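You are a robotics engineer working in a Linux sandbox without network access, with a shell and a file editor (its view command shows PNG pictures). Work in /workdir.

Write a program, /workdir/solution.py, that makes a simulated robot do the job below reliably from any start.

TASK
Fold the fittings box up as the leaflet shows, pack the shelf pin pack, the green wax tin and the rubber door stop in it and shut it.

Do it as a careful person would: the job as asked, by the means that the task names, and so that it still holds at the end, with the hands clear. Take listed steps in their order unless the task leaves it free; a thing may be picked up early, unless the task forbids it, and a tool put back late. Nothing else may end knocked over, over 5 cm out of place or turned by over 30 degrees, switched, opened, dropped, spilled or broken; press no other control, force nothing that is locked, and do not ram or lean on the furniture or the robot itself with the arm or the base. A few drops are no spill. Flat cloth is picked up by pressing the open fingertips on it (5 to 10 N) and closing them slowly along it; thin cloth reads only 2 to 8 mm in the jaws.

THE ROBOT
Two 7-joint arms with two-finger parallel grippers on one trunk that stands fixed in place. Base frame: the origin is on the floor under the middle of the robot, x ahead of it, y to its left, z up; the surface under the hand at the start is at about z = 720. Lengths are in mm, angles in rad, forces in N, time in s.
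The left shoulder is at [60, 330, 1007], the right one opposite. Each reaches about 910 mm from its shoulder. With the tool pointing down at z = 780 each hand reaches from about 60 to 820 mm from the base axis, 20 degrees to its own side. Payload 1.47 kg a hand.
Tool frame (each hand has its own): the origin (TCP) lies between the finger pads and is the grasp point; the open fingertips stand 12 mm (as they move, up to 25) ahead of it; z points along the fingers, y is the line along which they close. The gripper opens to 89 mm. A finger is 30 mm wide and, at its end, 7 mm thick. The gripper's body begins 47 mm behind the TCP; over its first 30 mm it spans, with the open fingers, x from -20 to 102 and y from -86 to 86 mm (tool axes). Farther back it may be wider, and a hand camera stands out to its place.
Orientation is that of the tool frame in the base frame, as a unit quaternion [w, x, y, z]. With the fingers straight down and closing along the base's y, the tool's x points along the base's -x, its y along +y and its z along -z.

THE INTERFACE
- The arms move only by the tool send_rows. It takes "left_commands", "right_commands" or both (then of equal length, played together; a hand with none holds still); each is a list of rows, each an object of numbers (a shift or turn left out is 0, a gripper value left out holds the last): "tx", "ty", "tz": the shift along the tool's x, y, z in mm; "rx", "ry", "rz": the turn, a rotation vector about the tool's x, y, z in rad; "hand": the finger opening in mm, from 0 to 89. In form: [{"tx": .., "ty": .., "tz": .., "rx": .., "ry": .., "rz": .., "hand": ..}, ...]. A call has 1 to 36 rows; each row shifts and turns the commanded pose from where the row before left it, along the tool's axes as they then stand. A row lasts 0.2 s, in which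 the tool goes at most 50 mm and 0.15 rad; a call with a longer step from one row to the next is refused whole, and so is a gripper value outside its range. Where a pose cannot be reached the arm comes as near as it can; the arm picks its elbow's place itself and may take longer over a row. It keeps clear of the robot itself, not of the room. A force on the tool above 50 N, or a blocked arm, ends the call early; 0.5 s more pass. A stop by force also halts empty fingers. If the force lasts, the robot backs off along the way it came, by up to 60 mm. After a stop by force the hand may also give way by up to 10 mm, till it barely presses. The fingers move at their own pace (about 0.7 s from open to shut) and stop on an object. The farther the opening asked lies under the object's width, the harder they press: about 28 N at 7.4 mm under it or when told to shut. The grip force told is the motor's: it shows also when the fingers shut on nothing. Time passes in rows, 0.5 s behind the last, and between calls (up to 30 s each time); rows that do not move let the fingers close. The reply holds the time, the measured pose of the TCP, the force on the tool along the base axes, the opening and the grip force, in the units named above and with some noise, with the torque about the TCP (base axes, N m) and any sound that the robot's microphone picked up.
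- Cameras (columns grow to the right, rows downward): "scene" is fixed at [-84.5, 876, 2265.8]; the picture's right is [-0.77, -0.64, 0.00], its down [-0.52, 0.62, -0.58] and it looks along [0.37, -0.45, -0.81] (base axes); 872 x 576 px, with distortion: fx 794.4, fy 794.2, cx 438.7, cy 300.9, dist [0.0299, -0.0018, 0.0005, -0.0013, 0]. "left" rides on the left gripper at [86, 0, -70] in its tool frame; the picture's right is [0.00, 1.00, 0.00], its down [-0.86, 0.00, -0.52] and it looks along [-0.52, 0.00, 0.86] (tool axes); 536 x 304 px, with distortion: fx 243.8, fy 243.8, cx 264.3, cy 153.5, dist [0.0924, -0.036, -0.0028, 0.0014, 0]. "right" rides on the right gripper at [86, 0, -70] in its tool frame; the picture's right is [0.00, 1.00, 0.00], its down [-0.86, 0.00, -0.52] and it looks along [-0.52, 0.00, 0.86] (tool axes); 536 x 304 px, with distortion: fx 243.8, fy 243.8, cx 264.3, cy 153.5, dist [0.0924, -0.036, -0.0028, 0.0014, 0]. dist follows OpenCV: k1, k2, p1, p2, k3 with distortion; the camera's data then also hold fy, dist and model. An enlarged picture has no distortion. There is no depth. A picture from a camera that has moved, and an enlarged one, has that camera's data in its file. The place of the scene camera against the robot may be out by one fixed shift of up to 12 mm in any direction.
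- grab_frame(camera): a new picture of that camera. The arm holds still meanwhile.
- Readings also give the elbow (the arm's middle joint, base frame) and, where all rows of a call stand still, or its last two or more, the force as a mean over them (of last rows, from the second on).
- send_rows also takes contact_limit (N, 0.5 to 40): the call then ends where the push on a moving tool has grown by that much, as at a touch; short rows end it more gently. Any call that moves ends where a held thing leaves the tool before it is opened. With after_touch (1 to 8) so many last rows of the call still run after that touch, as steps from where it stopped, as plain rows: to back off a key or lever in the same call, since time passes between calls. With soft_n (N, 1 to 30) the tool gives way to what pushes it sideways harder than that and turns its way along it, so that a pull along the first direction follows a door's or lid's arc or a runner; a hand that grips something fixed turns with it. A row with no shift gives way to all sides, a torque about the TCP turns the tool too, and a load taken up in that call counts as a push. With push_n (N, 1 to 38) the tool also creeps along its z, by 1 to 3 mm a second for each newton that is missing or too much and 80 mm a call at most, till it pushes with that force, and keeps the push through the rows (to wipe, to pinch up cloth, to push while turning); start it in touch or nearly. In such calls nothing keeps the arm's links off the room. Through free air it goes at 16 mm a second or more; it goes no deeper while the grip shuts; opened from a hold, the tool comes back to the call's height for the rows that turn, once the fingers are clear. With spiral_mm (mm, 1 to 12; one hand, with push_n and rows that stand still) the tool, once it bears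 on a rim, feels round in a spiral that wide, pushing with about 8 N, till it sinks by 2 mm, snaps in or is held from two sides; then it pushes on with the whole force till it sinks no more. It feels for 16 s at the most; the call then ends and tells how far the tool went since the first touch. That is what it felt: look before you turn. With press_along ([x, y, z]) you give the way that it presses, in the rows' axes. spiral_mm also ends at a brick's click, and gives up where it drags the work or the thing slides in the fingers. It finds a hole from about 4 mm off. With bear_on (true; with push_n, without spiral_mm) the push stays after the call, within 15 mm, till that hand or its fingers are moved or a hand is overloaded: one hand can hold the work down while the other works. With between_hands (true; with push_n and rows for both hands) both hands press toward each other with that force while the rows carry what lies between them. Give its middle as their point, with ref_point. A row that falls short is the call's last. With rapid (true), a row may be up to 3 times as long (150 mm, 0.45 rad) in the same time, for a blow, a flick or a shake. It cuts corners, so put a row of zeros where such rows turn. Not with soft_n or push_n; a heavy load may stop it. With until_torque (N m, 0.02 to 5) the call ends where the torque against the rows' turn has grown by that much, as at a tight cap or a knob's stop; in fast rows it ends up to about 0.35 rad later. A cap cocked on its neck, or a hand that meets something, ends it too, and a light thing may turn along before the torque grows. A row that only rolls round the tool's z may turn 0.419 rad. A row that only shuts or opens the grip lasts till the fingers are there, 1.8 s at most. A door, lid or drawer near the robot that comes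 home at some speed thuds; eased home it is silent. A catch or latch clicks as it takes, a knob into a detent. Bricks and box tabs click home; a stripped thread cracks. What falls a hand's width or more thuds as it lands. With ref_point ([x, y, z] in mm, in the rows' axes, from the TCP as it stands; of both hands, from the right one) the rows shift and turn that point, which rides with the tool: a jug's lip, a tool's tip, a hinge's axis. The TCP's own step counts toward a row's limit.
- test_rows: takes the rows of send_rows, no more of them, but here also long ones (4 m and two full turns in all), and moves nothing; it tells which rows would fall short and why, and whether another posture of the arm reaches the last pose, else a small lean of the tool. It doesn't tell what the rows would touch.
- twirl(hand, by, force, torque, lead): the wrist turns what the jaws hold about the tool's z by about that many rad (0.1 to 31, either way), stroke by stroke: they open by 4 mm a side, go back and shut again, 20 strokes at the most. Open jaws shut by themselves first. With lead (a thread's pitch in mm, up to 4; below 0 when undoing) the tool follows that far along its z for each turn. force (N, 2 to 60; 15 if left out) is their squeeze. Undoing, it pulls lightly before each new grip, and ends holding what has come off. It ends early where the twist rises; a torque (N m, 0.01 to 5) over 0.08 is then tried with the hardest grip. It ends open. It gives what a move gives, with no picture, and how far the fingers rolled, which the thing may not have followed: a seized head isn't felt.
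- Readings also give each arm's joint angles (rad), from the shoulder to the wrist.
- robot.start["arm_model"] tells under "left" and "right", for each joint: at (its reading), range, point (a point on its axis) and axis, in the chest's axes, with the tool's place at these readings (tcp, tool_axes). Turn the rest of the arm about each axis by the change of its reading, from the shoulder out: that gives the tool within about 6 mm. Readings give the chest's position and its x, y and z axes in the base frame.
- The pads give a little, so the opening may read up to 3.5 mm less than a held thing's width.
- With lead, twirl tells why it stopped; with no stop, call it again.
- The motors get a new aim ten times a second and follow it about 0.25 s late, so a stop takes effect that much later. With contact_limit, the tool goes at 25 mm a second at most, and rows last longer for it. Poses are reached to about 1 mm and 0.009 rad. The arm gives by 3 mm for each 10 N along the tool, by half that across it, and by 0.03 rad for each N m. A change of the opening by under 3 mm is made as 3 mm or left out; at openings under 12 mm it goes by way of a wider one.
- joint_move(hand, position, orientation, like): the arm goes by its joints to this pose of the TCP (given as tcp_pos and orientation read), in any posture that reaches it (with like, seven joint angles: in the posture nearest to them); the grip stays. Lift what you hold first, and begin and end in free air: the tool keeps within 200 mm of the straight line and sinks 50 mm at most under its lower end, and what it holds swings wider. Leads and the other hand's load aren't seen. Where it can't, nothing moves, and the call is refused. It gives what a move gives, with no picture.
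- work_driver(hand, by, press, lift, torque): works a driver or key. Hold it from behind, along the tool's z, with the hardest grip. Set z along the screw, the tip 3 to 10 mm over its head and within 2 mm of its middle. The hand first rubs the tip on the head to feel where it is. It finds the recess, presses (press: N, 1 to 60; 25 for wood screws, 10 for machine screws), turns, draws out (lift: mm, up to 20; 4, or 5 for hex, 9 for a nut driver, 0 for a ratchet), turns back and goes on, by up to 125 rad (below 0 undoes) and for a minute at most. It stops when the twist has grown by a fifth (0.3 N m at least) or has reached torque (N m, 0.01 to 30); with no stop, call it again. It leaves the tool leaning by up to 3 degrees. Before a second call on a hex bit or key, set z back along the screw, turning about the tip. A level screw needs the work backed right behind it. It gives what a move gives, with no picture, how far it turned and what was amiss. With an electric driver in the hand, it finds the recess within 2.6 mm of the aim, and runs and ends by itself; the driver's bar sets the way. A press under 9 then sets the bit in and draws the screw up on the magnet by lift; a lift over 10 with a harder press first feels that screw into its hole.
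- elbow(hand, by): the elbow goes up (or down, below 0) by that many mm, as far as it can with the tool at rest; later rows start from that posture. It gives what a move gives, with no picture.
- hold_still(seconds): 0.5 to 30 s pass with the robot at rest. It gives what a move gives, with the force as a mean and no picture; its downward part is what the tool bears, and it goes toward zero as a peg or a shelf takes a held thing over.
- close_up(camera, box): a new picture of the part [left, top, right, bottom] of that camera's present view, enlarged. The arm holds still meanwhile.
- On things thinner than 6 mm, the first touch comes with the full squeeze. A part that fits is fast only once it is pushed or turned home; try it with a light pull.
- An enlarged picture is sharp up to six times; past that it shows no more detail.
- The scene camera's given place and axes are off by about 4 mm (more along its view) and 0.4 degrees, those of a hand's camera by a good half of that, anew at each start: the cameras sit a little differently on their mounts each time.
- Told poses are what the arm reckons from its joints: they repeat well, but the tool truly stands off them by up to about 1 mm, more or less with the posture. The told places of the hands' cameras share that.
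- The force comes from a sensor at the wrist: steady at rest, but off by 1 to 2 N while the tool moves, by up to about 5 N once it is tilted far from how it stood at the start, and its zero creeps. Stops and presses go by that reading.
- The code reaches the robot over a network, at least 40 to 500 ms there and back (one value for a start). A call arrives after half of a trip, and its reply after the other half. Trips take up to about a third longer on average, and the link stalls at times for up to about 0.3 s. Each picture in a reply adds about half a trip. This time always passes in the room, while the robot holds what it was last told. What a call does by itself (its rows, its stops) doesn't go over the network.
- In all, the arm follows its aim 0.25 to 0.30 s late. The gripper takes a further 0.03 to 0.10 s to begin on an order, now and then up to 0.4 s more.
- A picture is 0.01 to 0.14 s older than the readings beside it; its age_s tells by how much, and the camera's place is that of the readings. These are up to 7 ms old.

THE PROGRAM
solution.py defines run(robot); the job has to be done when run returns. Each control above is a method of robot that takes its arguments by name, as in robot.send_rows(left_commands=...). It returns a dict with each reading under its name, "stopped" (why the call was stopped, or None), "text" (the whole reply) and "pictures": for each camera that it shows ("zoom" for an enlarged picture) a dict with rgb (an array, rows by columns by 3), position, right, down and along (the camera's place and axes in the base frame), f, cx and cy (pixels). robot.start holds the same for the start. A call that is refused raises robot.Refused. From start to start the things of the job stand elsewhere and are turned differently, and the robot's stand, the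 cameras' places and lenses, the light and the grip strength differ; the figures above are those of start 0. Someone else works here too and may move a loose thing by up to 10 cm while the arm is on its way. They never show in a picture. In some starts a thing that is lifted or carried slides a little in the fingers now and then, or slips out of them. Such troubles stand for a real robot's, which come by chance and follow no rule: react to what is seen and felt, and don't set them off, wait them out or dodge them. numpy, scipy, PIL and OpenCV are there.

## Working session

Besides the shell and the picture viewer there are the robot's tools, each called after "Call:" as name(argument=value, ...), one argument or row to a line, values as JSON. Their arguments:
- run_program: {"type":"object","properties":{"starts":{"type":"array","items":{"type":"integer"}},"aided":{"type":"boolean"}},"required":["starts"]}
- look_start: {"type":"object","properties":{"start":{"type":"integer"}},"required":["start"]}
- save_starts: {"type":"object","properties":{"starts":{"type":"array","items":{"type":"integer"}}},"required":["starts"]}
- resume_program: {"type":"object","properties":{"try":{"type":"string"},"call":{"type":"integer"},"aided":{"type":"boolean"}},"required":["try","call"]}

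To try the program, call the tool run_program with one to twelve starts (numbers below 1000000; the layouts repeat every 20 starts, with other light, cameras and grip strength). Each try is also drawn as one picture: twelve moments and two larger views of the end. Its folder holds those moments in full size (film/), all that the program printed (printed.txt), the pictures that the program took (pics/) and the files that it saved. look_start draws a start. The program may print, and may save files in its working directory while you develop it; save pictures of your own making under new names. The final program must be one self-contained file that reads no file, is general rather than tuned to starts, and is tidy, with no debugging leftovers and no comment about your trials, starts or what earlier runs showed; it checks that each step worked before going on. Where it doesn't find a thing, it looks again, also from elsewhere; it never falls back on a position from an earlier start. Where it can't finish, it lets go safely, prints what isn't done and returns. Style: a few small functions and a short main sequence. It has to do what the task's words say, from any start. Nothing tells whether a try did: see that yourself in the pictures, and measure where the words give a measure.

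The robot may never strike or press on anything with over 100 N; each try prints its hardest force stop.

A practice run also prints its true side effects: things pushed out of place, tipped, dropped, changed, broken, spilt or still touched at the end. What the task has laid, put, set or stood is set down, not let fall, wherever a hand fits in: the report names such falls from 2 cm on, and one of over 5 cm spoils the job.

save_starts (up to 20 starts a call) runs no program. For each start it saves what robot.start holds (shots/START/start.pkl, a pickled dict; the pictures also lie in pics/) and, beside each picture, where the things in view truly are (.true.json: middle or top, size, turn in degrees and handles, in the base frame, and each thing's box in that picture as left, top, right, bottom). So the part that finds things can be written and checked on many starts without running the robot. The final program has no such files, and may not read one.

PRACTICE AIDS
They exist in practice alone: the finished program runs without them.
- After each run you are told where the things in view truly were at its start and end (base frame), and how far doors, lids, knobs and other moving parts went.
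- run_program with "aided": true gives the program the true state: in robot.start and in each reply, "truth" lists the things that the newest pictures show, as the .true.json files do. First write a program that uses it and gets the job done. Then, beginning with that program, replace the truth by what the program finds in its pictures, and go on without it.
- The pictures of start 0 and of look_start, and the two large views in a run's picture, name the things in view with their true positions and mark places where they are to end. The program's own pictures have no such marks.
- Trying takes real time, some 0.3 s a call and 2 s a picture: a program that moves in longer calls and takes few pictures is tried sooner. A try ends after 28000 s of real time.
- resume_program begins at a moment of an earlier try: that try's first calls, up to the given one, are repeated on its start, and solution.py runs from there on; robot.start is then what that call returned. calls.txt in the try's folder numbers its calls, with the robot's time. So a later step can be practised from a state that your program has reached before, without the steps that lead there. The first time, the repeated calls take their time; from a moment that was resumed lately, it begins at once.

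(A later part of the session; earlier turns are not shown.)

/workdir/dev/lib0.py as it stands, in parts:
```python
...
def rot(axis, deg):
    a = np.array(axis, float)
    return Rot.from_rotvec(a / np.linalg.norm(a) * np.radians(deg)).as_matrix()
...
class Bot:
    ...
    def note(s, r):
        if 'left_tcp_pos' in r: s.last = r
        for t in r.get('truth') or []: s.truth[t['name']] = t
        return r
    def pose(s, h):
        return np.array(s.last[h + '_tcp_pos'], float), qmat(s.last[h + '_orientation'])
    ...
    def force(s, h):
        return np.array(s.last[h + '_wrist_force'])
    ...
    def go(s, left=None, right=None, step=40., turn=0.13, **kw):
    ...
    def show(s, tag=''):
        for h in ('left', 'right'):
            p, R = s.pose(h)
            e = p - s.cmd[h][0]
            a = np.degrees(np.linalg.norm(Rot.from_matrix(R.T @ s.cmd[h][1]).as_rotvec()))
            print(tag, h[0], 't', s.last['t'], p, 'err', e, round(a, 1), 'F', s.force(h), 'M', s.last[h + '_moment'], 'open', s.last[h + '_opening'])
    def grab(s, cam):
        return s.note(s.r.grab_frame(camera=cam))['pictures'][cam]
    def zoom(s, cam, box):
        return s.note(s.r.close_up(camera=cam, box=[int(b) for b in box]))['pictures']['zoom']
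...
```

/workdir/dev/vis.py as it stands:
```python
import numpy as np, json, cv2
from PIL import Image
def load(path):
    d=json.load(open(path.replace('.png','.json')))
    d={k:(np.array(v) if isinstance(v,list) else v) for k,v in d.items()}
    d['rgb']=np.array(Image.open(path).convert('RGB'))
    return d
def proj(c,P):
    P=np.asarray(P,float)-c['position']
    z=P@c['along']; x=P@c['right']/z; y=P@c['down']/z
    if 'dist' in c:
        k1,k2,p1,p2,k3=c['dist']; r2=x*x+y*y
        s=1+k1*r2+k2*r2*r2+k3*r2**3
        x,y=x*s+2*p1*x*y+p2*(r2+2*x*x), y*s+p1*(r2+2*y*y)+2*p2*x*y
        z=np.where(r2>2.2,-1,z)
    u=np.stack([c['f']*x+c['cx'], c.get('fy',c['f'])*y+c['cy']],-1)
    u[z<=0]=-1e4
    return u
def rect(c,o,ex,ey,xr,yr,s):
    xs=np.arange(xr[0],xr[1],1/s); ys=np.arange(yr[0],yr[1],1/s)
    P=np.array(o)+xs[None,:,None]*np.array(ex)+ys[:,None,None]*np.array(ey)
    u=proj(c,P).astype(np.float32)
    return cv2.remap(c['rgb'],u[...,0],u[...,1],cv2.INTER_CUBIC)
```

View /workdir/view/blank.png

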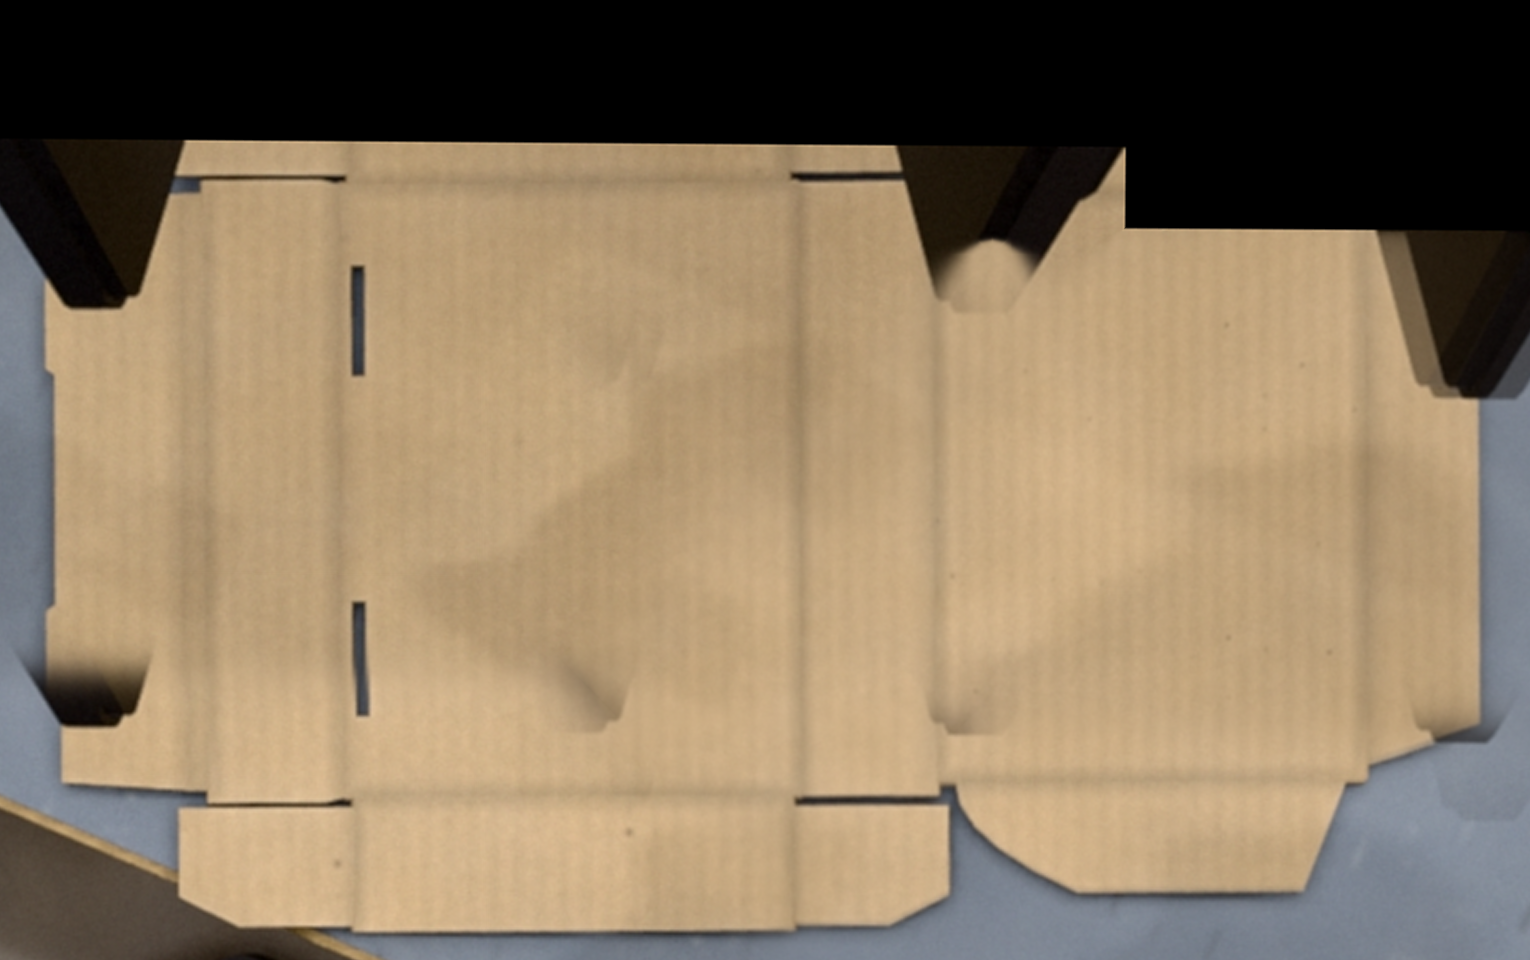

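View /workdir/runs/003_start1/pics/025_zoom.png

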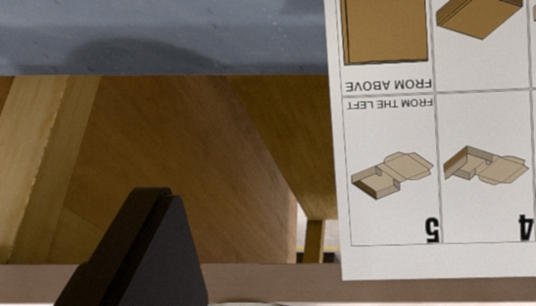

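```bash
cd /workdir; python3 - <<'EOF'
import sys; sys.path.insert(0,'dev')
from vis import *
import pickle
tiles=[]
for s in range(20):
    c=load(f'shots/{s}/pics/000_scene.png')
    im=rect(c,[0,0,721],[0,-1,0],[-1,0,0],(-450,700),(-1000,-280),0.36).copy()
    for x in range(300,1000,100):
        cv2.line(im,(0,int((1000-x)*.36)),(6,int((1000-x)*.36)),(255,255,0))
    cv2.putText(im,str(s),(10,20),0,0.7,(255,0,0),2)
    tiles.append(im)
    d=pickle.load(open(f'shots/{s}/start.pkl','rb'))
    print(s,d['left_tcp_pos'],d['right_tcp_pos'],d['left_joint angles'],d['right_joint angles'],d['chest position'],c['position'],c['f'])
Image.fromarray(np.vstack([np.hstack(tiles[i*4:i*4+4]) for i in range(5)])).save('view/tops.png')
EOF
```

```text
0 [482.6, 436.4, 1043.3] [451.2, -102.7, 979.1] [-0.642, -0.159, 0.365, 1.983, 0.058, 1.307, 2.843] [0.454, -0.065, 0.072, 2.077, 0.005, 1.127, -2.621] [-0.1, -0.0, 1007.0] [ -84.5  876.  2265.8] 794.4
1 [430.2, 170.4, 1029.6] [430.8, -168.3, 1064.3] [0.688, -0.264, -0.25, 2.124, -0.068, 1.272, -2.676] [1.475, -0.438, -0.864, 2.016, -0.332, 1.426, -2.433] [-0.1, -0.2, 1006.9] [ 291.8 -829.3 1334.7] 704.0
2 [407.4, 219.6, 1044.1] [478.9, -236.4, 1010.8] [0.651, -0.407, -0.284, 2.199, -0.113, 1.337, -2.724] [1.513, -0.433, -1.114, 2.072, -0.401, 1.292, -2.588] [0.1, 0.0, 1007.0] [  143.3 -1065.4  1595. ] 794.4
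3 [486.6, 219.1, 963.4] [418.4, -197.6, 1030.6] [1.689, -0.412, -1.295, 2.131, -0.433, 1.164, -2.545] [1.401, -0.541, -0.843, 2.169, -0.403, 1.368, -2.423] [-0.0, 0.0, 1007.0] [ -47.   354.  1412.5] 794.4
4 [483.2, 186.3, 964.3] [400.6, -231.2, 1038.2] [0.548, -0.072, -0.215, 2.128, -0.017, 1.084, -2.8] [1.339, -0.674, -0.794, 2.222, -0.466, 1.445, -2.412] [-0.1, -0.0, 1007.0] [ 295.4 -827.1 1460.9] 631.0
5 [507.5, 163.5, 967.8] [537.8, -291.6, 986.8] [0.096, 0.03, 0.264, 2.005, -0.007, 1.108, -2.777] [1.796, -0.457, -1.513, 1.941, -0.48, 1.264, -2.697] [0.1, -0.0, 1007.1] [ 241.6  378.2 1643.4] 702.9
6 [414.4, 206.3, 1066.5] [594.4, -217.2, 975.8] [0.925, -0.405, -0.476, 2.103, -0.185, 1.405, -2.63] [-0.845, 0.782, 1.473, 1.651, -0.785, 1.443, -2.429] [0.0, -0.0, 1007.1] [ 115.6  108.8 2086.2] 794.4
7 [632.2, 206.0, 969.2] [443.7, -322.4, 989.0] [-0.469, 0.557, 0.911, 1.503, -0.447, 1.302, -2.653] [1.257, -0.663, -1.009, 2.253, -0.565, 1.326, -2.63] [0.0, 0.1, 1007.0] [ 194.3  387.3 1590.1] 794.4
8 [413.4, 208.6, 1044.5] [436.7, -152.9, 995.1] [0.661, -0.375, -0.278, 2.175, -0.103, 1.328, -2.714] [1.456, -0.337, -0.911, 2.159, -0.283, 1.206, -2.466] [0.0, -0.1, 1006.9] [ 398.5  709.8 1362.5] 700.7
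9 [471.5, 238.9, 1021.4] [443.7, -131.5, 983.3] [1.33, -0.367, -0.967, 2.077, -0.312, 1.292, -2.66] [0.819, -0.143, -0.325, 2.142, -0.051, 1.136, -2.623] [-0.2, 0.0, 1007.0] [ 271.5   45.2 1792.2] 683.6
10 [421.8, 191.4, 1016.6] [479.3, -107.3, 1037.5] [0.672, -0.318, -0.267, 2.208, -0.089, 1.241, -2.697] [0.426, -0.017, 0.063, 1.857, 0.0, 1.3, -2.653] [0.0, 0.1, 1006.9] [ 153.6  835.7 1725. ] 794.4
11 [439.5, 145.3, 1006.1] [421.7, -189.4, 1062.0] [0.696, -0.187, -0.225, 2.124, -0.045, 1.201, -2.651] [1.442, -0.52, -0.838, 2.066, -0.38, 1.449, -2.423] [-0.0, -0.0, 1007.0] [ 374.1  593.2 1368. ] 793.4
12 [446.0, 124.0, 1059.1] [422.6, -188.9, 1053.2] [0.717, -0.147, -0.209, 1.932, -0.031, 1.353, -2.625] [1.435, -0.513, -0.843, 2.089, -0.38, 1.422, -2.421] [0.0, -0.1, 1007.0] [ 231.5 -759.5 1497.8] 579.0
13 [480.8, 231.9, 1009.7] [632.4, -170.8, 972.9] [1.602, -0.476, -1.166, 2.058, -0.454, 1.314, -2.538] [-0.332, 0.555, 0.82, 1.447, -0.408, 1.316, -2.627] [-0.0, 0.0, 1007.1] [ 234.5  664.1 1362.9] 794.4
14 [444.2, 250.7, 1061.0] [435.8, -153.8, 995.8] [1.182, -0.454, -0.787, 2.061, -0.321, 1.419, -2.642] [1.456, -0.34, -0.909, 2.161, -0.284, 1.211, -2.463] [-0.1, 0.1, 1007.0] [ 339.3 -769.8 1343.7] 598.0
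15 [448.4, 290.1, 1001.5] [590.0, -174.8, 962.1] [1.307, -0.597, -0.986, 2.208, -0.506, 1.325, -2.597] [-0.41, 0.382, 0.82, 1.693, -0.298, 1.196, -2.656] [0.1, -0.1, 1007.0] [ 223.4 1052.  1498.9] 794.4
16 [425.5, 181.8, 1050.8] [438.4, -147.9, 1031.3] [0.682, -0.298, -0.257, 2.094, -0.077, 1.337, -2.686] [1.454, -0.33, -0.878, 2.058, -0.262, 1.309, -2.468] [-0.0, 0.1, 1007.0] [ 103.6 -996.8 1738.1] 794.4
17 [428.1, 176.1, 1051.2] [442.2, -135.8, 1060.7] [0.688, -0.283, -0.253, 2.08, -0.072, 1.337, -2.681] [0.979, -0.194, -0.461, 1.955, -0.087, 1.361, -2.597] [-0.1, -0.0, 1007.0] [ 160.2 -783.3 1336.6] 774.1
18 [480.9, 231.1, 986.4] [428.2, -174.9, 1035.7] [1.62, -0.478, -1.208, 2.11, -0.471, 1.248, -2.527] [1.435, -0.449, -0.86, 2.107, -0.344, 1.353, -2.44] [0.1, -0.0, 1006.9] [  134.2 -1051.4  1806. ] 794.4
19 [526.4, 180.3, 967.0] [387.9, -252.2, 1057.7] [2.126, -0.504, -1.604, 1.936, -0.538, 1.237, -2.433] [1.288, -0.74, -0.74, 2.21, -0.473, 1.529, -2.426] [-0.0, 0.2, 1007.2] [ 290.4 -887.9 1431.8] 691.5
```

View /workdir/view/tops.png

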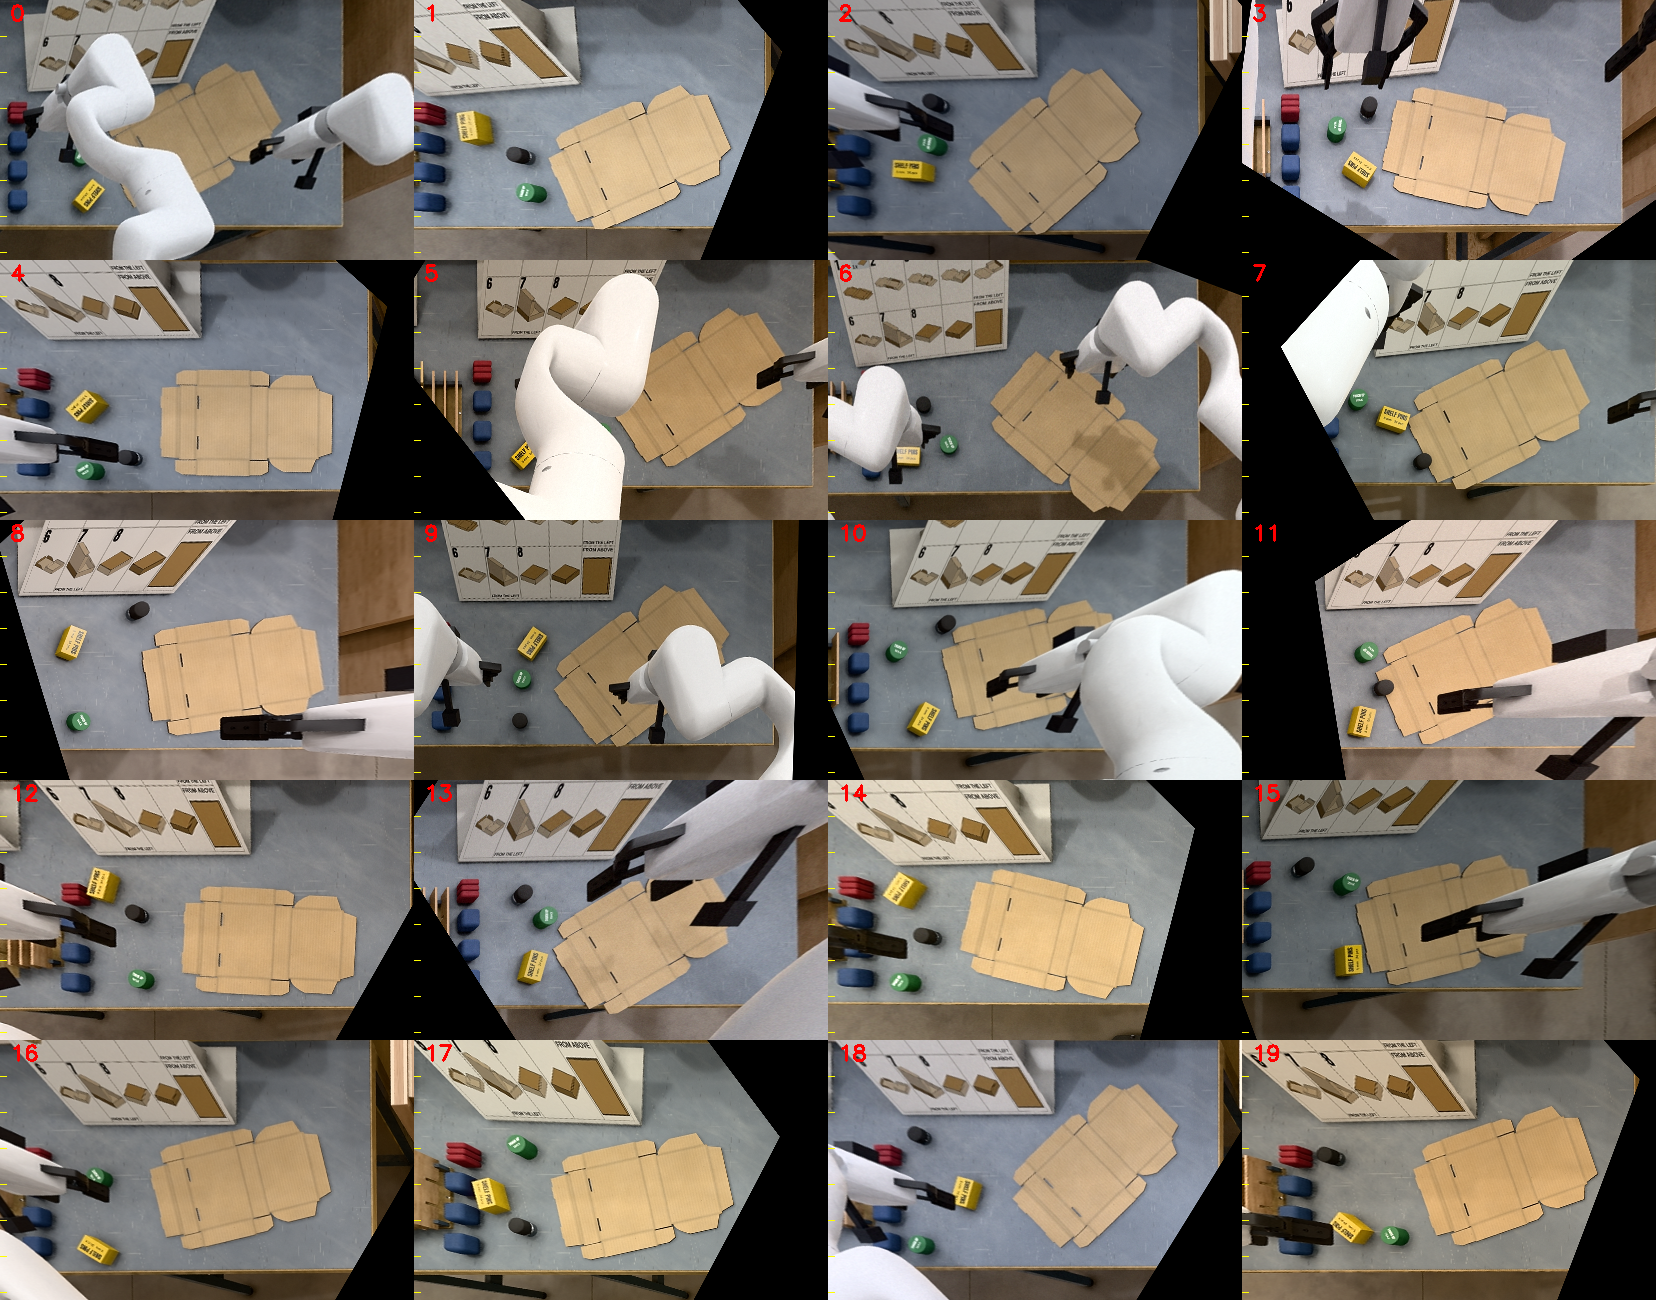

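```bash
cd /workdir; cat > dev/e2.py <<'EOF'
def proj(c, P):
    P = np.asarray(P, float) - c['position']
    z = P @ c['along']
    return np.stack([c['f'] * (P @ c['right']) / z + c['cx'], c['f'] * (P @ c['down']) / z + c['cy']], -1)
def run(robot):
    b = Bot(robot)
    b.go(left=[([430, 330, 1030], None)])
    c = robot.start['pictures']['scene']
    p = np.array([500., -60, 900])
    d = p - c['position']; d /= np.linalg.norm(d)
    z = -Z - d * (-Z @ d); z /= np.linalg.norm(z)
    log = []
    for name, R in [('side', np.c_[np.cross(d, z), d, z]), ('front', np.c_[-d, np.cross(z, -d), z])]:
        if R[0, 0] > 0 and name == 'side': R = R @ rot(Z, 180)
        for g in (89, 45, 0):
            r = b.go(right=[(p, R, g), (p, R, g), (p, R, g), (p, R, g)])
            print(r['text'])
            b.show(name)
            q, Q = b.pose('right')
            u = proj(c, q - Q[:, 2] * 50)
            z_ = b.zoom('scene', [u[0] - 100, u[1] - 70, u[0] + 100, u[1] + 70])
            log.append((name, g, q.tolist(), Q.tolist()))
        u = proj(c, q - Q[:, 2] * 130)
        b.zoom('scene', [u[0] - 210, u[1] - 150, u[0] + 210, u[1] + 150])
        log.append((name, g, q.tolist(), Q.tolist()))
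    b.grab('right')
    json.dump(log, open('log.json', 'w'))
EOF
cat dev/lib0.py dev/e2.py > solution.py
```

```text
(no output)
```

Call:
run_program(
  starts=[1],
)

```text
start 1: the program crashed; ended at 10 s after 8 calls; force stops 0; side effects: none; picture: runs/004_start1/film.png
truly, at the start (base frame, mm): fittings box middle [538.0, -135.0, 722.0], turned -157.0 degrees; shelf pin pack middle [634.0, 244.0, 733.0], turned 9.0 degrees; fittings box inside top [539.0, -136.0, 723.0], turned -157.0 degrees; green wax tin middle [458.0, 93.0, 732.0], turned -17.0 degrees; rubber door stop middle [559.0, 119.0, 735.0], turned -4.0 degrees; fittings box right side middle [424.0, -184.0, 722.0], turned to -0.0 degrees (shut 90.0, open 0.0); fittings box inner wall middle [478.0, 3.0, 722.0], turned to 0.0 degrees (shut 90.0, open 0.0); watch cushion middle [433.0, 370.0, 737.0], turned -90.0 degrees; fittings box right front ear middle [384.0, -91.0, 722.0], turned to -0.0 degrees (shut 90.0, open 0.0); fittings box right back ear middle [464.0, -275.0, 722.0], turned to 0.0 degrees (shut 90.0, open 0.0); watch cushion middle [513.0, 370.0, 737.0], turned -90.0 degrees; fittings box wall top middle [488.0, -20.0, 722.0], turned to 0.0 degrees (shut 90.0, open 0.0); fittings box front wall middle [498.0, -44.0, 722.0], turned to -0.0 degrees (shut 90.0, open 0.0); fittings box back wall middle [577.0, -226.0, 722.0], turned to -0.1 degrees (shut 90.0, open 0.0); watch cushion middle [593.0, 370.0, 737.0], turned -90.0 degrees; fittings box left front ear middle [611.0, 8.0, 722.0], turned to -0.0 degrees (shut 90.0, open 0.0)
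truly, at the end (base frame, mm): fittings box middle [538.0, -135.0, 722.0], turned -157.0 degrees; shelf pin pack middle [634.0, 244.0, 733.0], turned 9.0 degrees; fittings box inside top [539.0, -136.0, 723.0], turned -157.0 degrees; green wax tin middle [458.0, 93.0, 732.0], turned -17.0 degrees; rubber door stop middle [559.0, 119.0, 735.0], turned -4.0 degrees; fittings box front wall middle [498.0, -44.0, 722.0], turned to -0.0 degrees (shut 90.0, open 0.0); fittings box wall top middle [488.0, -20.0, 722.0], turned to 0.0 degrees (shut 90.0, open 0.0); fittings box inner wall middle [478.0, 3.0, 722.0], turned to 0.0 degrees (shut 90.0, open 0.0); fittings box right front ear middle [384.0, -91.0, 722.0], turned to -0.0 degrees (shut 90.0, open 0.0); fittings box left front ear middle [611.0, 8.0, 722.0], turned to -0.0 degrees (shut 90.0, open 0.0); fittings box right side middle [424.0, -184.0, 722.0], turned to -0.0 degrees (shut 90.0, open 0.0); fittings box left side middle [652.0, -85.0, 722.0], turned to -0.0 degrees (shut 90.0, open 0.0); fittings box back wall middle [577.0, -226.0, 722.0], turned to -0.1 degrees (shut 90.0, open 0.0); fittings box right back ear middle [464.0, -275.0, 722.0], turned to 0.0 degrees (shut 90.0, open 0.0); fittings box left back ear middle [691.0, -176.0, 722.0], turned to 0.0 degrees (shut 90.0, open 0.0); watch cushion middle [433.0, 370.0, 737.0], turned -90.0 degrees
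truly, parts that move: fittings box right side turns from 90 (shut) to 0 (open) degrees: -0 at the start, -0 to -0 on the way, -0 at the end; fittings box inner wall turns from 90 (shut) to 0 (open) degrees: 0 at the start, 0 to 0 on the way, 0 at the end; fittings box right front ear turns from 90 (shut) to 0 (open) degrees: -0 at the start, -0 to -0 on the way, -0 at the end; fittings box right back ear turns from 90 (shut) to 0 (open) degrees: 0 at the start, 0 to 0 on the way, 0 at the end; fittings box wall top turns from 90 (shut) to 0 (open) degrees: 0 at the start, 0 to 0 on the way, 0 at the end; fittings box front wall turns from 90 (shut) to 0 (open) degrees: -0 at the start, -0 to -0 on the way, -0 at the end; fittings box back wall turns from 90 (shut) to 0 (open) degrees: -0.1 at the start, -0.1 to -0.1 on the way, -0.1 at the end; fittings box left front ear turns from 90 (shut) to 0 (open) degrees: -0 at the start, -0 to -0 on the way, -0 at the end
 0.14]
right_moment: [-0.07, 0.11, -0.03]
right_opening: 45.1
right_grasp_force: 0.0
right_joint angles: [1.304, 0.723, -0.869, 1.489, 0.171, 1.508, -2.438]
right_elbow: [155.9, -129.1, 1204.1]
right joints allow a turn about the tool's z of: [6.109, -0.698]
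chest position: [-0.1, -0.2, 1006.9]
chest axes: [[1.0, 0.0, 0.0], [0.0, 1.0, 0.0], [0.0, 0.0, 1.0]]
side l t 6.9 [ 430.5  329.3 1030.1] err [ 0.5 -0.7  0.1] 0.0 F [ 0.1 -0.2  0.1] M [0.01, 0.02, 0.0] open 88.9
side r t 6.9 [500.1 -60.2 899.9] err [ 0.1 -0.2 -0.1] 0.2 F [0.7 0.5 0.1] M [-0.07, 0.11, -0.03] open 45.1
t: 9.0
left_tcp_pos: [430.5, 329.3, 1030.1]
left_orientation: [0.0, 0.0, 1.0, 0.0]
left_wrist_force: [0.1, -0.3, 0.1]
left_mean force: [0.13, -0.15, 0.03]
left_moment: [0.03, 0.02, 0.0]
left_opening: 88.9
left_grasp_force: 0.0
left_joint angles: [0.539, -0.414, -0.452, 2.22, -0.183, 1.302, -2.971]
left_elbow: [8.1, 387.7, 1294.0]
right_tcp_pos: [500.1, -60.2, 899.9]
right_orientation: [-0.033, 0.129, 0.96, -0.245]
right_wrist_force: [0.7, 0.5, 0.0]
right_mean force: [0.72, 0.46, 0.13]
right_moment: [-0.07, 0.1, -0.02]
right_opening: 0.0
right_grasp_force: 21.5
right_joint angles: [1.304, 0.723, -0.869, 1.489, 0.171, 1.508, -2.438]
right_elbow: [155.9, -129.1, 1204.1]
right joints allow a turn about the tool's z of: [6.109, -0.698]
chest position: [-0.1, -0.2, 1006.9]
chest axes: [[1.0, 0.0, 0.0], [0.0, 1.0, 0.0], [0.0, 0.0, 1.0]]
side l t 9.0 [ 430.5  329.3 1030.1] err [ 0.5 -0.7  0.1] 0.0 F [ 0.1 -0.3  0.1] M [0.03, 0.02, 0.0] open 88.9
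side r t 9.0 [500.1 -60.2 899.9] err [ 0.1 -0.2 -0.1] 0.2 F [0.7 0.5 0. ] M [-0.07, 0.1, -0.02] open 0.0
Traceback (most recent call last):
  File "solution.py", line 108, in run
    b.zoom('scene', [u[0] - 210, u[1] - 150, u[0] + 210, u[1] + 150])
    ~~~~~~^^^^^^^^^^^^^^^^^^^^^^^^^^^^^^^^^^^^^^^^^^^^^^^^^^^^^^^^^^^
  File "solution.py", line 76, in zoom
    return s.note(s.r.close_up(camera=cam, box=[int(b) for b in box]))['pictures']['zoom']
                  ~~~~~~~~~~~~^^^^^^^^^^^^^^^^^^^^^^^^^^^^^^^^^^^^^^^
Refused: -1 is not a number from 0 to 576
```

```bash
cd /workdir; python3 - <<'EOF'
s=open('dev/lib0.py').read()
s=s.replace("""        return s.note(s.r.close_up(camera=cam, box=[int(b) for b in box]))""","""        W, H = (872, 576) if cam == 'scene' else (536, 304)
        box = np.clip(box, 0, [W, H, W, H])
        return s.note(s.r.close_up(camera=cam, box=[int(b) for b in box]))""")
open('dev/lib0.py','w').write(s)
s=open('dev/e2.py').read()
s=s.replace("p = np.array([500., -60, 900])","p = np.array([520., -130, 850])").replace("            print(r['text'])\n","")
open('dev/e2.py','w').write(s)
EOF
cat dev/lib0.py dev/e2.py > solution.py
```

```text
(no output)
```

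Call:
run_program(
  starts=[1],
  aided=true,
)

```text
start 1: the program ran to its end; ended at 20 s after 16 calls; force stops 0; side effects: none; picture: runs/005_start1/film.png
truly, at the start (base frame, mm): fittings box middle [538.0, -135.0, 722.0], turned -157.0 degrees; shelf pin pack middle [634.0, 244.0, 733.0], turned 9.0 degrees; fittings box inside top [539.0, -136.0, 723.0], turned -157.0 degrees; green wax tin middle [458.0, 93.0, 732.0], turned -17.0 degrees; rubber door stop middle [559.0, 119.0, 735.0], turned -4.0 degrees; fittings box right side middle [424.0, -184.0, 722.0], turned to -0.0 degrees (shut 90.0, open 0.0); fittings box inner wall middle [478.0, 3.0, 722.0], turned to 0.0 degrees (shut 90.0, open 0.0); watch cushion middle [433.0, 370.0, 737.0], turned -90.0 degrees; fittings box right front ear middle [384.0, -91.0, 722.0], turned to -0.0 degrees (shut 90.0, open 0.0); fittings box right back ear middle [464.0, -275.0, 722.0], turned to 0.0 degrees (shut 90.0, open 0.0); watch cushion middle [513.0, 370.0, 737.0], turned -90.0 degrees; fittings box wall top middle [488.0, -20.0, 722.0], turned to 0.0 degrees (shut 90.0, open 0.0); fittings box front wall middle [498.0, -44.0, 722.0], turned to -0.0 degrees (shut 90.0, open 0.0); fittings box back wall middle [577.0, -226.0, 722.0], turned to -0.1 degrees (shut 90.0, open 0.0); watch cushion middle [593.0, 370.0, 737.0], turned -90.0 degrees; fittings box left front ear middle [611.0, 8.0, 722.0], turned to -0.0 degrees (shut 90.0, open 0.0)
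truly, at the end (base frame, mm): fittings box middle [538.0, -135.0, 722.0], turned -157.0 degrees; shelf pin pack middle [634.0, 244.0, 733.0], turned 9.0 degrees; fittings box inside top [539.0, -136.0, 723.0], turned -157.0 degrees; green wax tin middle [458.0, 93.0, 732.0], turned -17.0 degrees; rubber door stop middle [559.0, 119.0, 735.0], turned -4.0 degrees; fittings box front wall middle [498.0, -44.0, 722.0], turned to -0.0 degrees (shut 90.0, open 0.0); fittings box right side middle [424.0, -184.0, 722.0], turned to -0.0 degrees (shut 90.0, open 0.0); fittings box back wall middle [577.0, -226.0, 722.0], turned to -0.1 degrees (shut 90.0, open 0.0); fittings box wall top middle [488.0, -20.0, 722.0], turned to 0.0 degrees (shut 90.0, open 0.0); fittings box left side middle [652.0, -85.0, 722.0], turned to -0.0 degrees (shut 90.0, open 0.0); fittings box right front ear middle [384.0, -91.0, 722.0], turned to -0.0 degrees (shut 90.0, open 0.0); fittings box inner wall middle [478.0, 3.0, 722.0], turned to 0.0 degrees (shut 90.0, open 0.0); fittings box right back ear middle [464.0, -275.0, 722.0], turned to 0.0 degrees (shut 90.0, open 0.0); fittings box left front ear middle [611.0, 8.0, 722.0], turned to -0.0 degrees (shut 90.0, open 0.0); fittings box left back ear middle [691.0, -176.0, 722.0], turned to 0.0 degrees (shut 90.0, open 0.0); fittings box lid middle [615.0, -312.0, 721.0], turned to 0.1 degrees (shut 90.0, open 0.0)
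truly, parts that move: fittings box right side turns from 90 (shut) to 0 (open) degrees: -0 at the start, -0 to -0 on the way, -0 at the end; fittings box inner wall turns from 90 (shut) to 0 (open) degrees: 0 at the start, 0 to 0 on the way, 0 at the end; fittings box right front ear turns from 90 (shut) to 0 (open) degrees: -0 at the start, -0 to -0 on the way, -0 at the end; fittings box right back ear turns from 90 (shut) to 0 (open) degrees: 0 at the start, 0 to 0 on the way, 0 at the end; fittings box wall top turns from 90 (shut) to 0 (open) degrees: 0 at the start, 0 to 0 on the way, 0 at the end; fittings box front wall turns from 90 (shut) to 0 (open) degrees: -0 at the start, -0 to -0 on the way, -0 at the end; fittings box back wall turns from 90 (shut) to 0 (open) degrees: -0.1 at the start, -0.1 to -0.1 on the way, -0.1 at the end; fittings box left front ear turns from 90 (shut) to 0 (open) degrees: -0 at the start, -0 to -0 on the way, -0 at the end
side l t 4.7 [ 430.8  329.2 1030. ] err [ 0.8 -0.8  0. ] 0.0 F [0.  0.  0.1] M [-0.01, 0.01, 0.0] open 88.9
side r t 4.7 [ 519.3 -130.1  849.8] err [-0.7 -0.1 -0.2] 0.1 F [0.8 0.6 0.1] M [-0.07, 0.12, -0.04] open 88.9
side l t 6.8 [ 430.8  329.2 1030. ] err [ 0.8 -0.8  0. ] 0.0 F [0.1 0.1 0. ] M [-0.02, 0.02, 0.0] open 88.9
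side r t 6.8 [ 519.2 -130.1  849.9] err [-0.8 -0.1 -0.1] 0.1 F [0.9 0.6 0.2] M [-0.07, 0.13, -0.04] open 45.1
side l t 9.0 [ 430.8  329.2 1030. ] err [ 0.8 -0.8  0. ] 0.0 F [0.1 0.  0. ] M [-0.02, 0.01, 0.0] open 88.9
side r t 9.0 [ 519.3 -130.1  849.9] err [-0.7 -0.1 -0.1] 0.1 F [0.9 0.6 0.1] M [-0.07, 0.13, -0.04] open 0.0
front l t 13.6 [ 430.7  329.2 1030. ] err [ 0.7 -0.8  0. ] 0.0 F [ 0.1 -0.1 -0.1] M [0.01, 0.02, 0.0] open 88.9
front r t 13.6 [ 519.  -130.1  849.1] err [-1.  -0.1 -0.9] 6.6 F [0.5 0.8 0.1] M [-0.1, 0.08, -0.01] open 88.9
front l t 16.7 [ 430.7  329.3 1030. ] err [ 0.7 -0.7  0. ] 0.0 F [ 0.2  0.  -0.1] M [-0.01, 0.03, -0.01] open 88.9
front r t 16.7 [ 519.5 -131.3  849.7] err [-0.5 -1.3 -0.3] 6.5 F [0.9 0.6 0.3] M [-0.05, 0.12, -0.04] open 44.8
front l t 18.9 [ 430.7  329.2 1030. ] err [ 0.7 -0.8  0. ] 0.0 F [0.1 0.  0. ] M [0.0, 0.01, -0.01] open 88.9
front r t 18.9 [ 519.6 -131.4  849.7] err [-0.4 -1.4 -0.3] 6.5 F [1.  0.5 0.2] M [-0.05, 0.14, -0.06] open 0.0
```

```bash
cd /workdir; cat runs/005_start1/printed.txt; python3 - <<'EOF'
import sys,glob; sys.path.insert(0,'dev')
from vis import *
log=json.load(open('runs/005_start1/log.json'))
fs=sorted(glob.glob('runs/005_start1/pics/*zoom.png'))
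def grid(im,xr,yr,s,st):
    im=im.copy()
    for x in range(xr[0],xr[1],st):
        cv2.line(im,(int((x-xr[0])*s),0),(int((x-xr[0])*s),im.shape[0]),(0,255,255) if x==0 else (90,160,90),1); cv2.putText(im,str(x),(int((x-xr[0])*s),10),0,0.35,(255,0,0))
    for y in range(yr[0],yr[1],st):
        cv2.line(im,(0,int((y-yr[0])*s)),(im.shape[1],int((y-yr[0])*s)),(0,255,255) if y==0 else (90,160,90),1); cv2.putText(im,str(y),(0,int((y-yr[0])*s)),0,0.35,(255,0,0))
    return im
T=[];B=[]
for i,(f,(n,g,q,Q)) in enumerate(zip(fs,log)):
    Q=np.array(Q); c=load(f)
    c['rgb']=(255*(c['rgb']/255.)**0.45).astype(np.uint8)
    ex=Q[:,0] if n=='side' else Q[:,1]
    if i%4==3: B.append(grid(rect(c,q,ex,Q[:,2],(-200,200),(-340,40),2),(-200,200),(-340,40),2,20))
    else: T.append(grid(rect(c,q,ex,Q[:,2],(-90,90),(-100,40),3),(-90,90),(-100,40),3,10))
Image.fromarray(np.vstack([np.hstack(T[:3]),np.hstack(T[3:])])).save('view/g1.png')
Image.fromarray(np.hstack(B)).save('view/g2.png')
EOF
```

```text
side l t 4.7 [ 430.8  329.2 1030. ] err [ 0.8 -0.8  0. ] 0.0 F [0.  0.  0.1] M [-0.01, 0.01, 0.0] open 88.9
side r t 4.7 [ 519.3 -130.1  849.8] err [-0.7 -0.1 -0.2] 0.1 F [0.8 0.6 0.1] M [-0.07, 0.12, -0.04] open 88.9
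side l t 6.8 [ 430.8  329.2 1030. ] err [ 0.8 -0.8  0. ] 0.0 F [0.1 0.1 0. ] M [-0.02, 0.02, 0.0] open 88.9
side r t 6.8 [ 519.2 -130.1  849.9] err [-0.8 -0.1 -0.1] 0.1 F [0.9 0.6 0.2] M [-0.07, 0.13, -0.04] open 45.1
side l t 9.0 [ 430.8  329.2 1030. ] err [ 0.8 -0.8  0. ] 0.0 F [0.1 0.  0. ] M [-0.02, 0.01, 0.0] open 88.9
side r t 9.0 [ 519.3 -130.1  849.9] err [-0.7 -0.1 -0.1] 0.1 F [0.9 0.6 0.1] M [-0.07, 0.13, -0.04] open 0.0
front l t 13.6 [ 430.7  329.2 1030. ] err [ 0.7 -0.8  0. ] 0.0 F [ 0.1 -0.1 -0.1] M [0.01, 0.02, 0.0] open 88.9
front r t 13.6 [ 519.  -130.1  849.1] err [-1.  -0.1 -0.9] 6.6 F [0.5 0.8 0.1] M [-0.1, 0.08, -0.01] open 88.9
front l t 16.7 [ 430.7  329.3 1030. ] err [ 0.7 -0.7  0. ] 0.0 F [ 0.2  0.  -0.1] M [-0.01, 0.03, -0.01] open 88.9
front r t 16.7 [ 519.5 -131.3  849.7] err [-0.5 -1.3 -0.3] 6.5 F [0.9 0.6 0.3] M [-0.05, 0.12, -0.04] open 44.8
front l t 18.9 [ 430.7  329.2 1030. ] err [ 0.7 -0.8  0. ] 0.0 F [0.1 0.  0. ] M [0.0, 0.01, -0.01] open 88.9
front r t 18.9 [ 519.6 -131.4  849.7] err [-0.4 -1.4 -0.3] 6.5 F [1.  0.5 0.2] M [-0.05, 0.14, -0.06] open 0.0
```

View /workdir/view/g1.png

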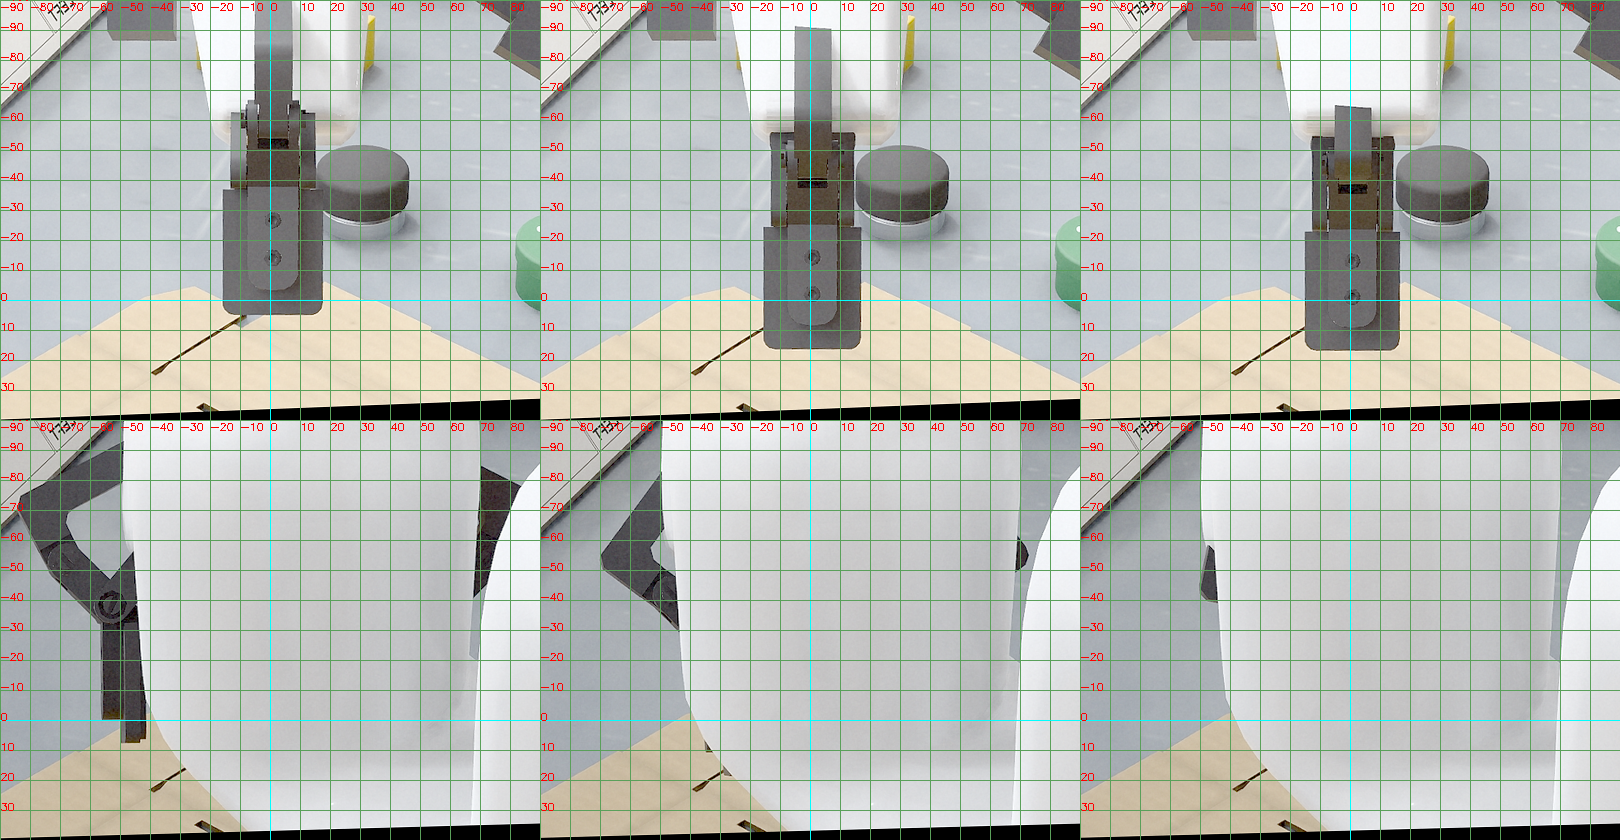

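View /workdir/view/g2.png

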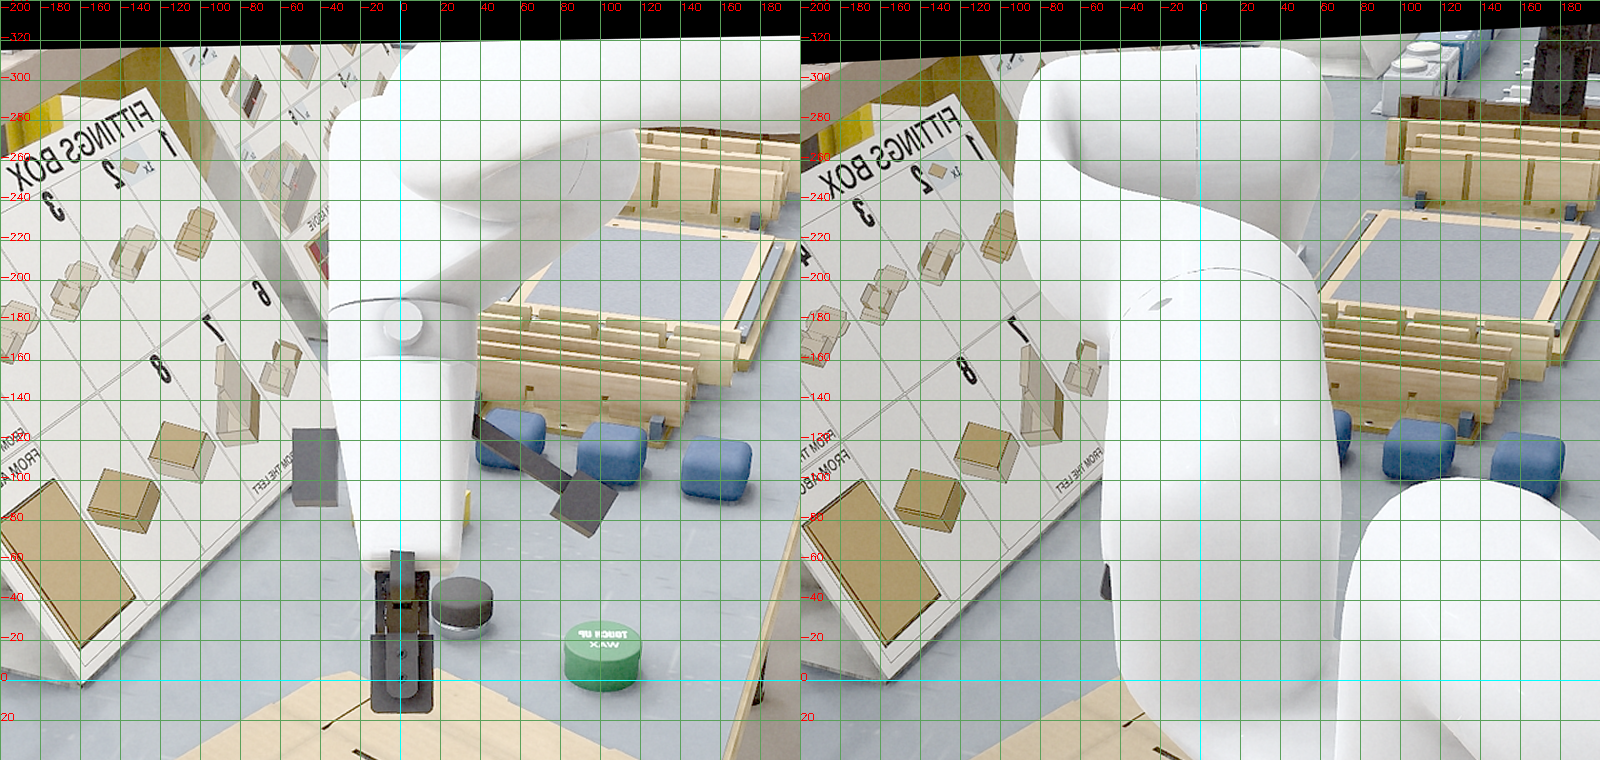

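```bash
cd /workdir; cat >> dev/lib0.py <<'EOF'

def tip_len(w):
    return 55 * np.sqrt(1 - ((w / 2 - 9) / 55) ** 2) - 30.04
def box_frame(b):
    t = b.truth['fittings box']
    return np.array([*t['centre'][:2], 720.]), rot(Z, t['yaw'])
def tool(xdir, lean=(0, 0)):
    """tool down with x axis along xdir (degrees), top leaning toward (x, y) by so many degrees"""
    R = rot(Z, xdir) @ np.diag([1., -1, -1])
    a = np.hypot(*lean)
    return rot([-lean[1], lean[0], 0], a) @ R if a else R
def angles(b):
    return ' '.join(f"{k[13:].replace(' ', '_')}={t['now']}" for k, t in b.truth.items() if 'now' in t and 'fittings' in k and abs(t['now']) > 0.5)
def state(b, tag=''):
    t = b.truth['fittings box']
    print(tag, 't', b.last['t'], 'box', t['centre'], t['yaw'], t['tilt'], '|', angles(b))
EOF
cat > dev/e3.py <<'EOF'
def run(robot):
    b = Bot(robot)
    O, B = np.array([538, -134.7, 720]), rot(Z, -156.6)
    def at(p, R, w=0): 
        return (O + B @ np.array(p, float) - (B @ R)[:, 2] * tip_len(w), B @ R, w)
    def F(h): return B.T @ b.force(h)
    def P(h):
        p, R = b.pose(h)
        return B.T @ (p + R[:, 2] * tip_len(0) - O)
    RL, RR = tool(-70, (-5, -12)), tool(0, (0, 0))
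    b.go(left=[at([0, -40, 100], RL)], right=[at([170, 20, 100], RR)])
    b.go(left=[at([0, -40, 15], RL)], right=[at([170, 20, 15], RR)])
    b.show()
    b.zoom('scene', [270, 290, 660, 560])
    b.grab('right'); b.grab('left')
    r = b.go(right=[at([170, 20, -3], RR)], contact_limit=3, step=2)
    print(r['text']); print(P('right'))
    r = b.go(left=[at([0, -40, -3], RL)], contact_limit=3, step=2)
    print(P('left'), F('left'))
    z = P('left')[2]
    b.go(left=[at([0, -40, z - 3.5], RL)])
    print(P('left'), F('left'))
    b.go(right=[at([170, 20, 0.8], RR)])
    print(P('right'), F('right'))
    b.zoom('scene', [270, 290, 660, 560])
    for x in [165, 164, 163, 162, 161.5, 161]:
        b.go(right=[at([x, 20, 0.8], RR)])
        print(x, P('right'), F('right'), F('left')); state(b)
    for a in [5, 10, 20, 30, 40, 50]:
        c, s = np.cos(np.radians(a)), np.sin(np.radians(a))
        b.go(right=[at([101.5 + 44 * c + 15.5, 20, 0.8 + 45.5 * s], RR)], step=3)
        print(a, P('right'), F('right'), F('left')); state(b)
    b.zoom('scene', [270, 290, 660, 560])
    b.grab('right'); b.grab('left')
    b.go(right=[at([170, 20, 40], RR)])
    state(b)
    b.note(robot.hold_still(seconds=5)); state(b)
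EOF
cat dev/lib0.py dev/e3.py > solution.py
```

```text
(no output)
```

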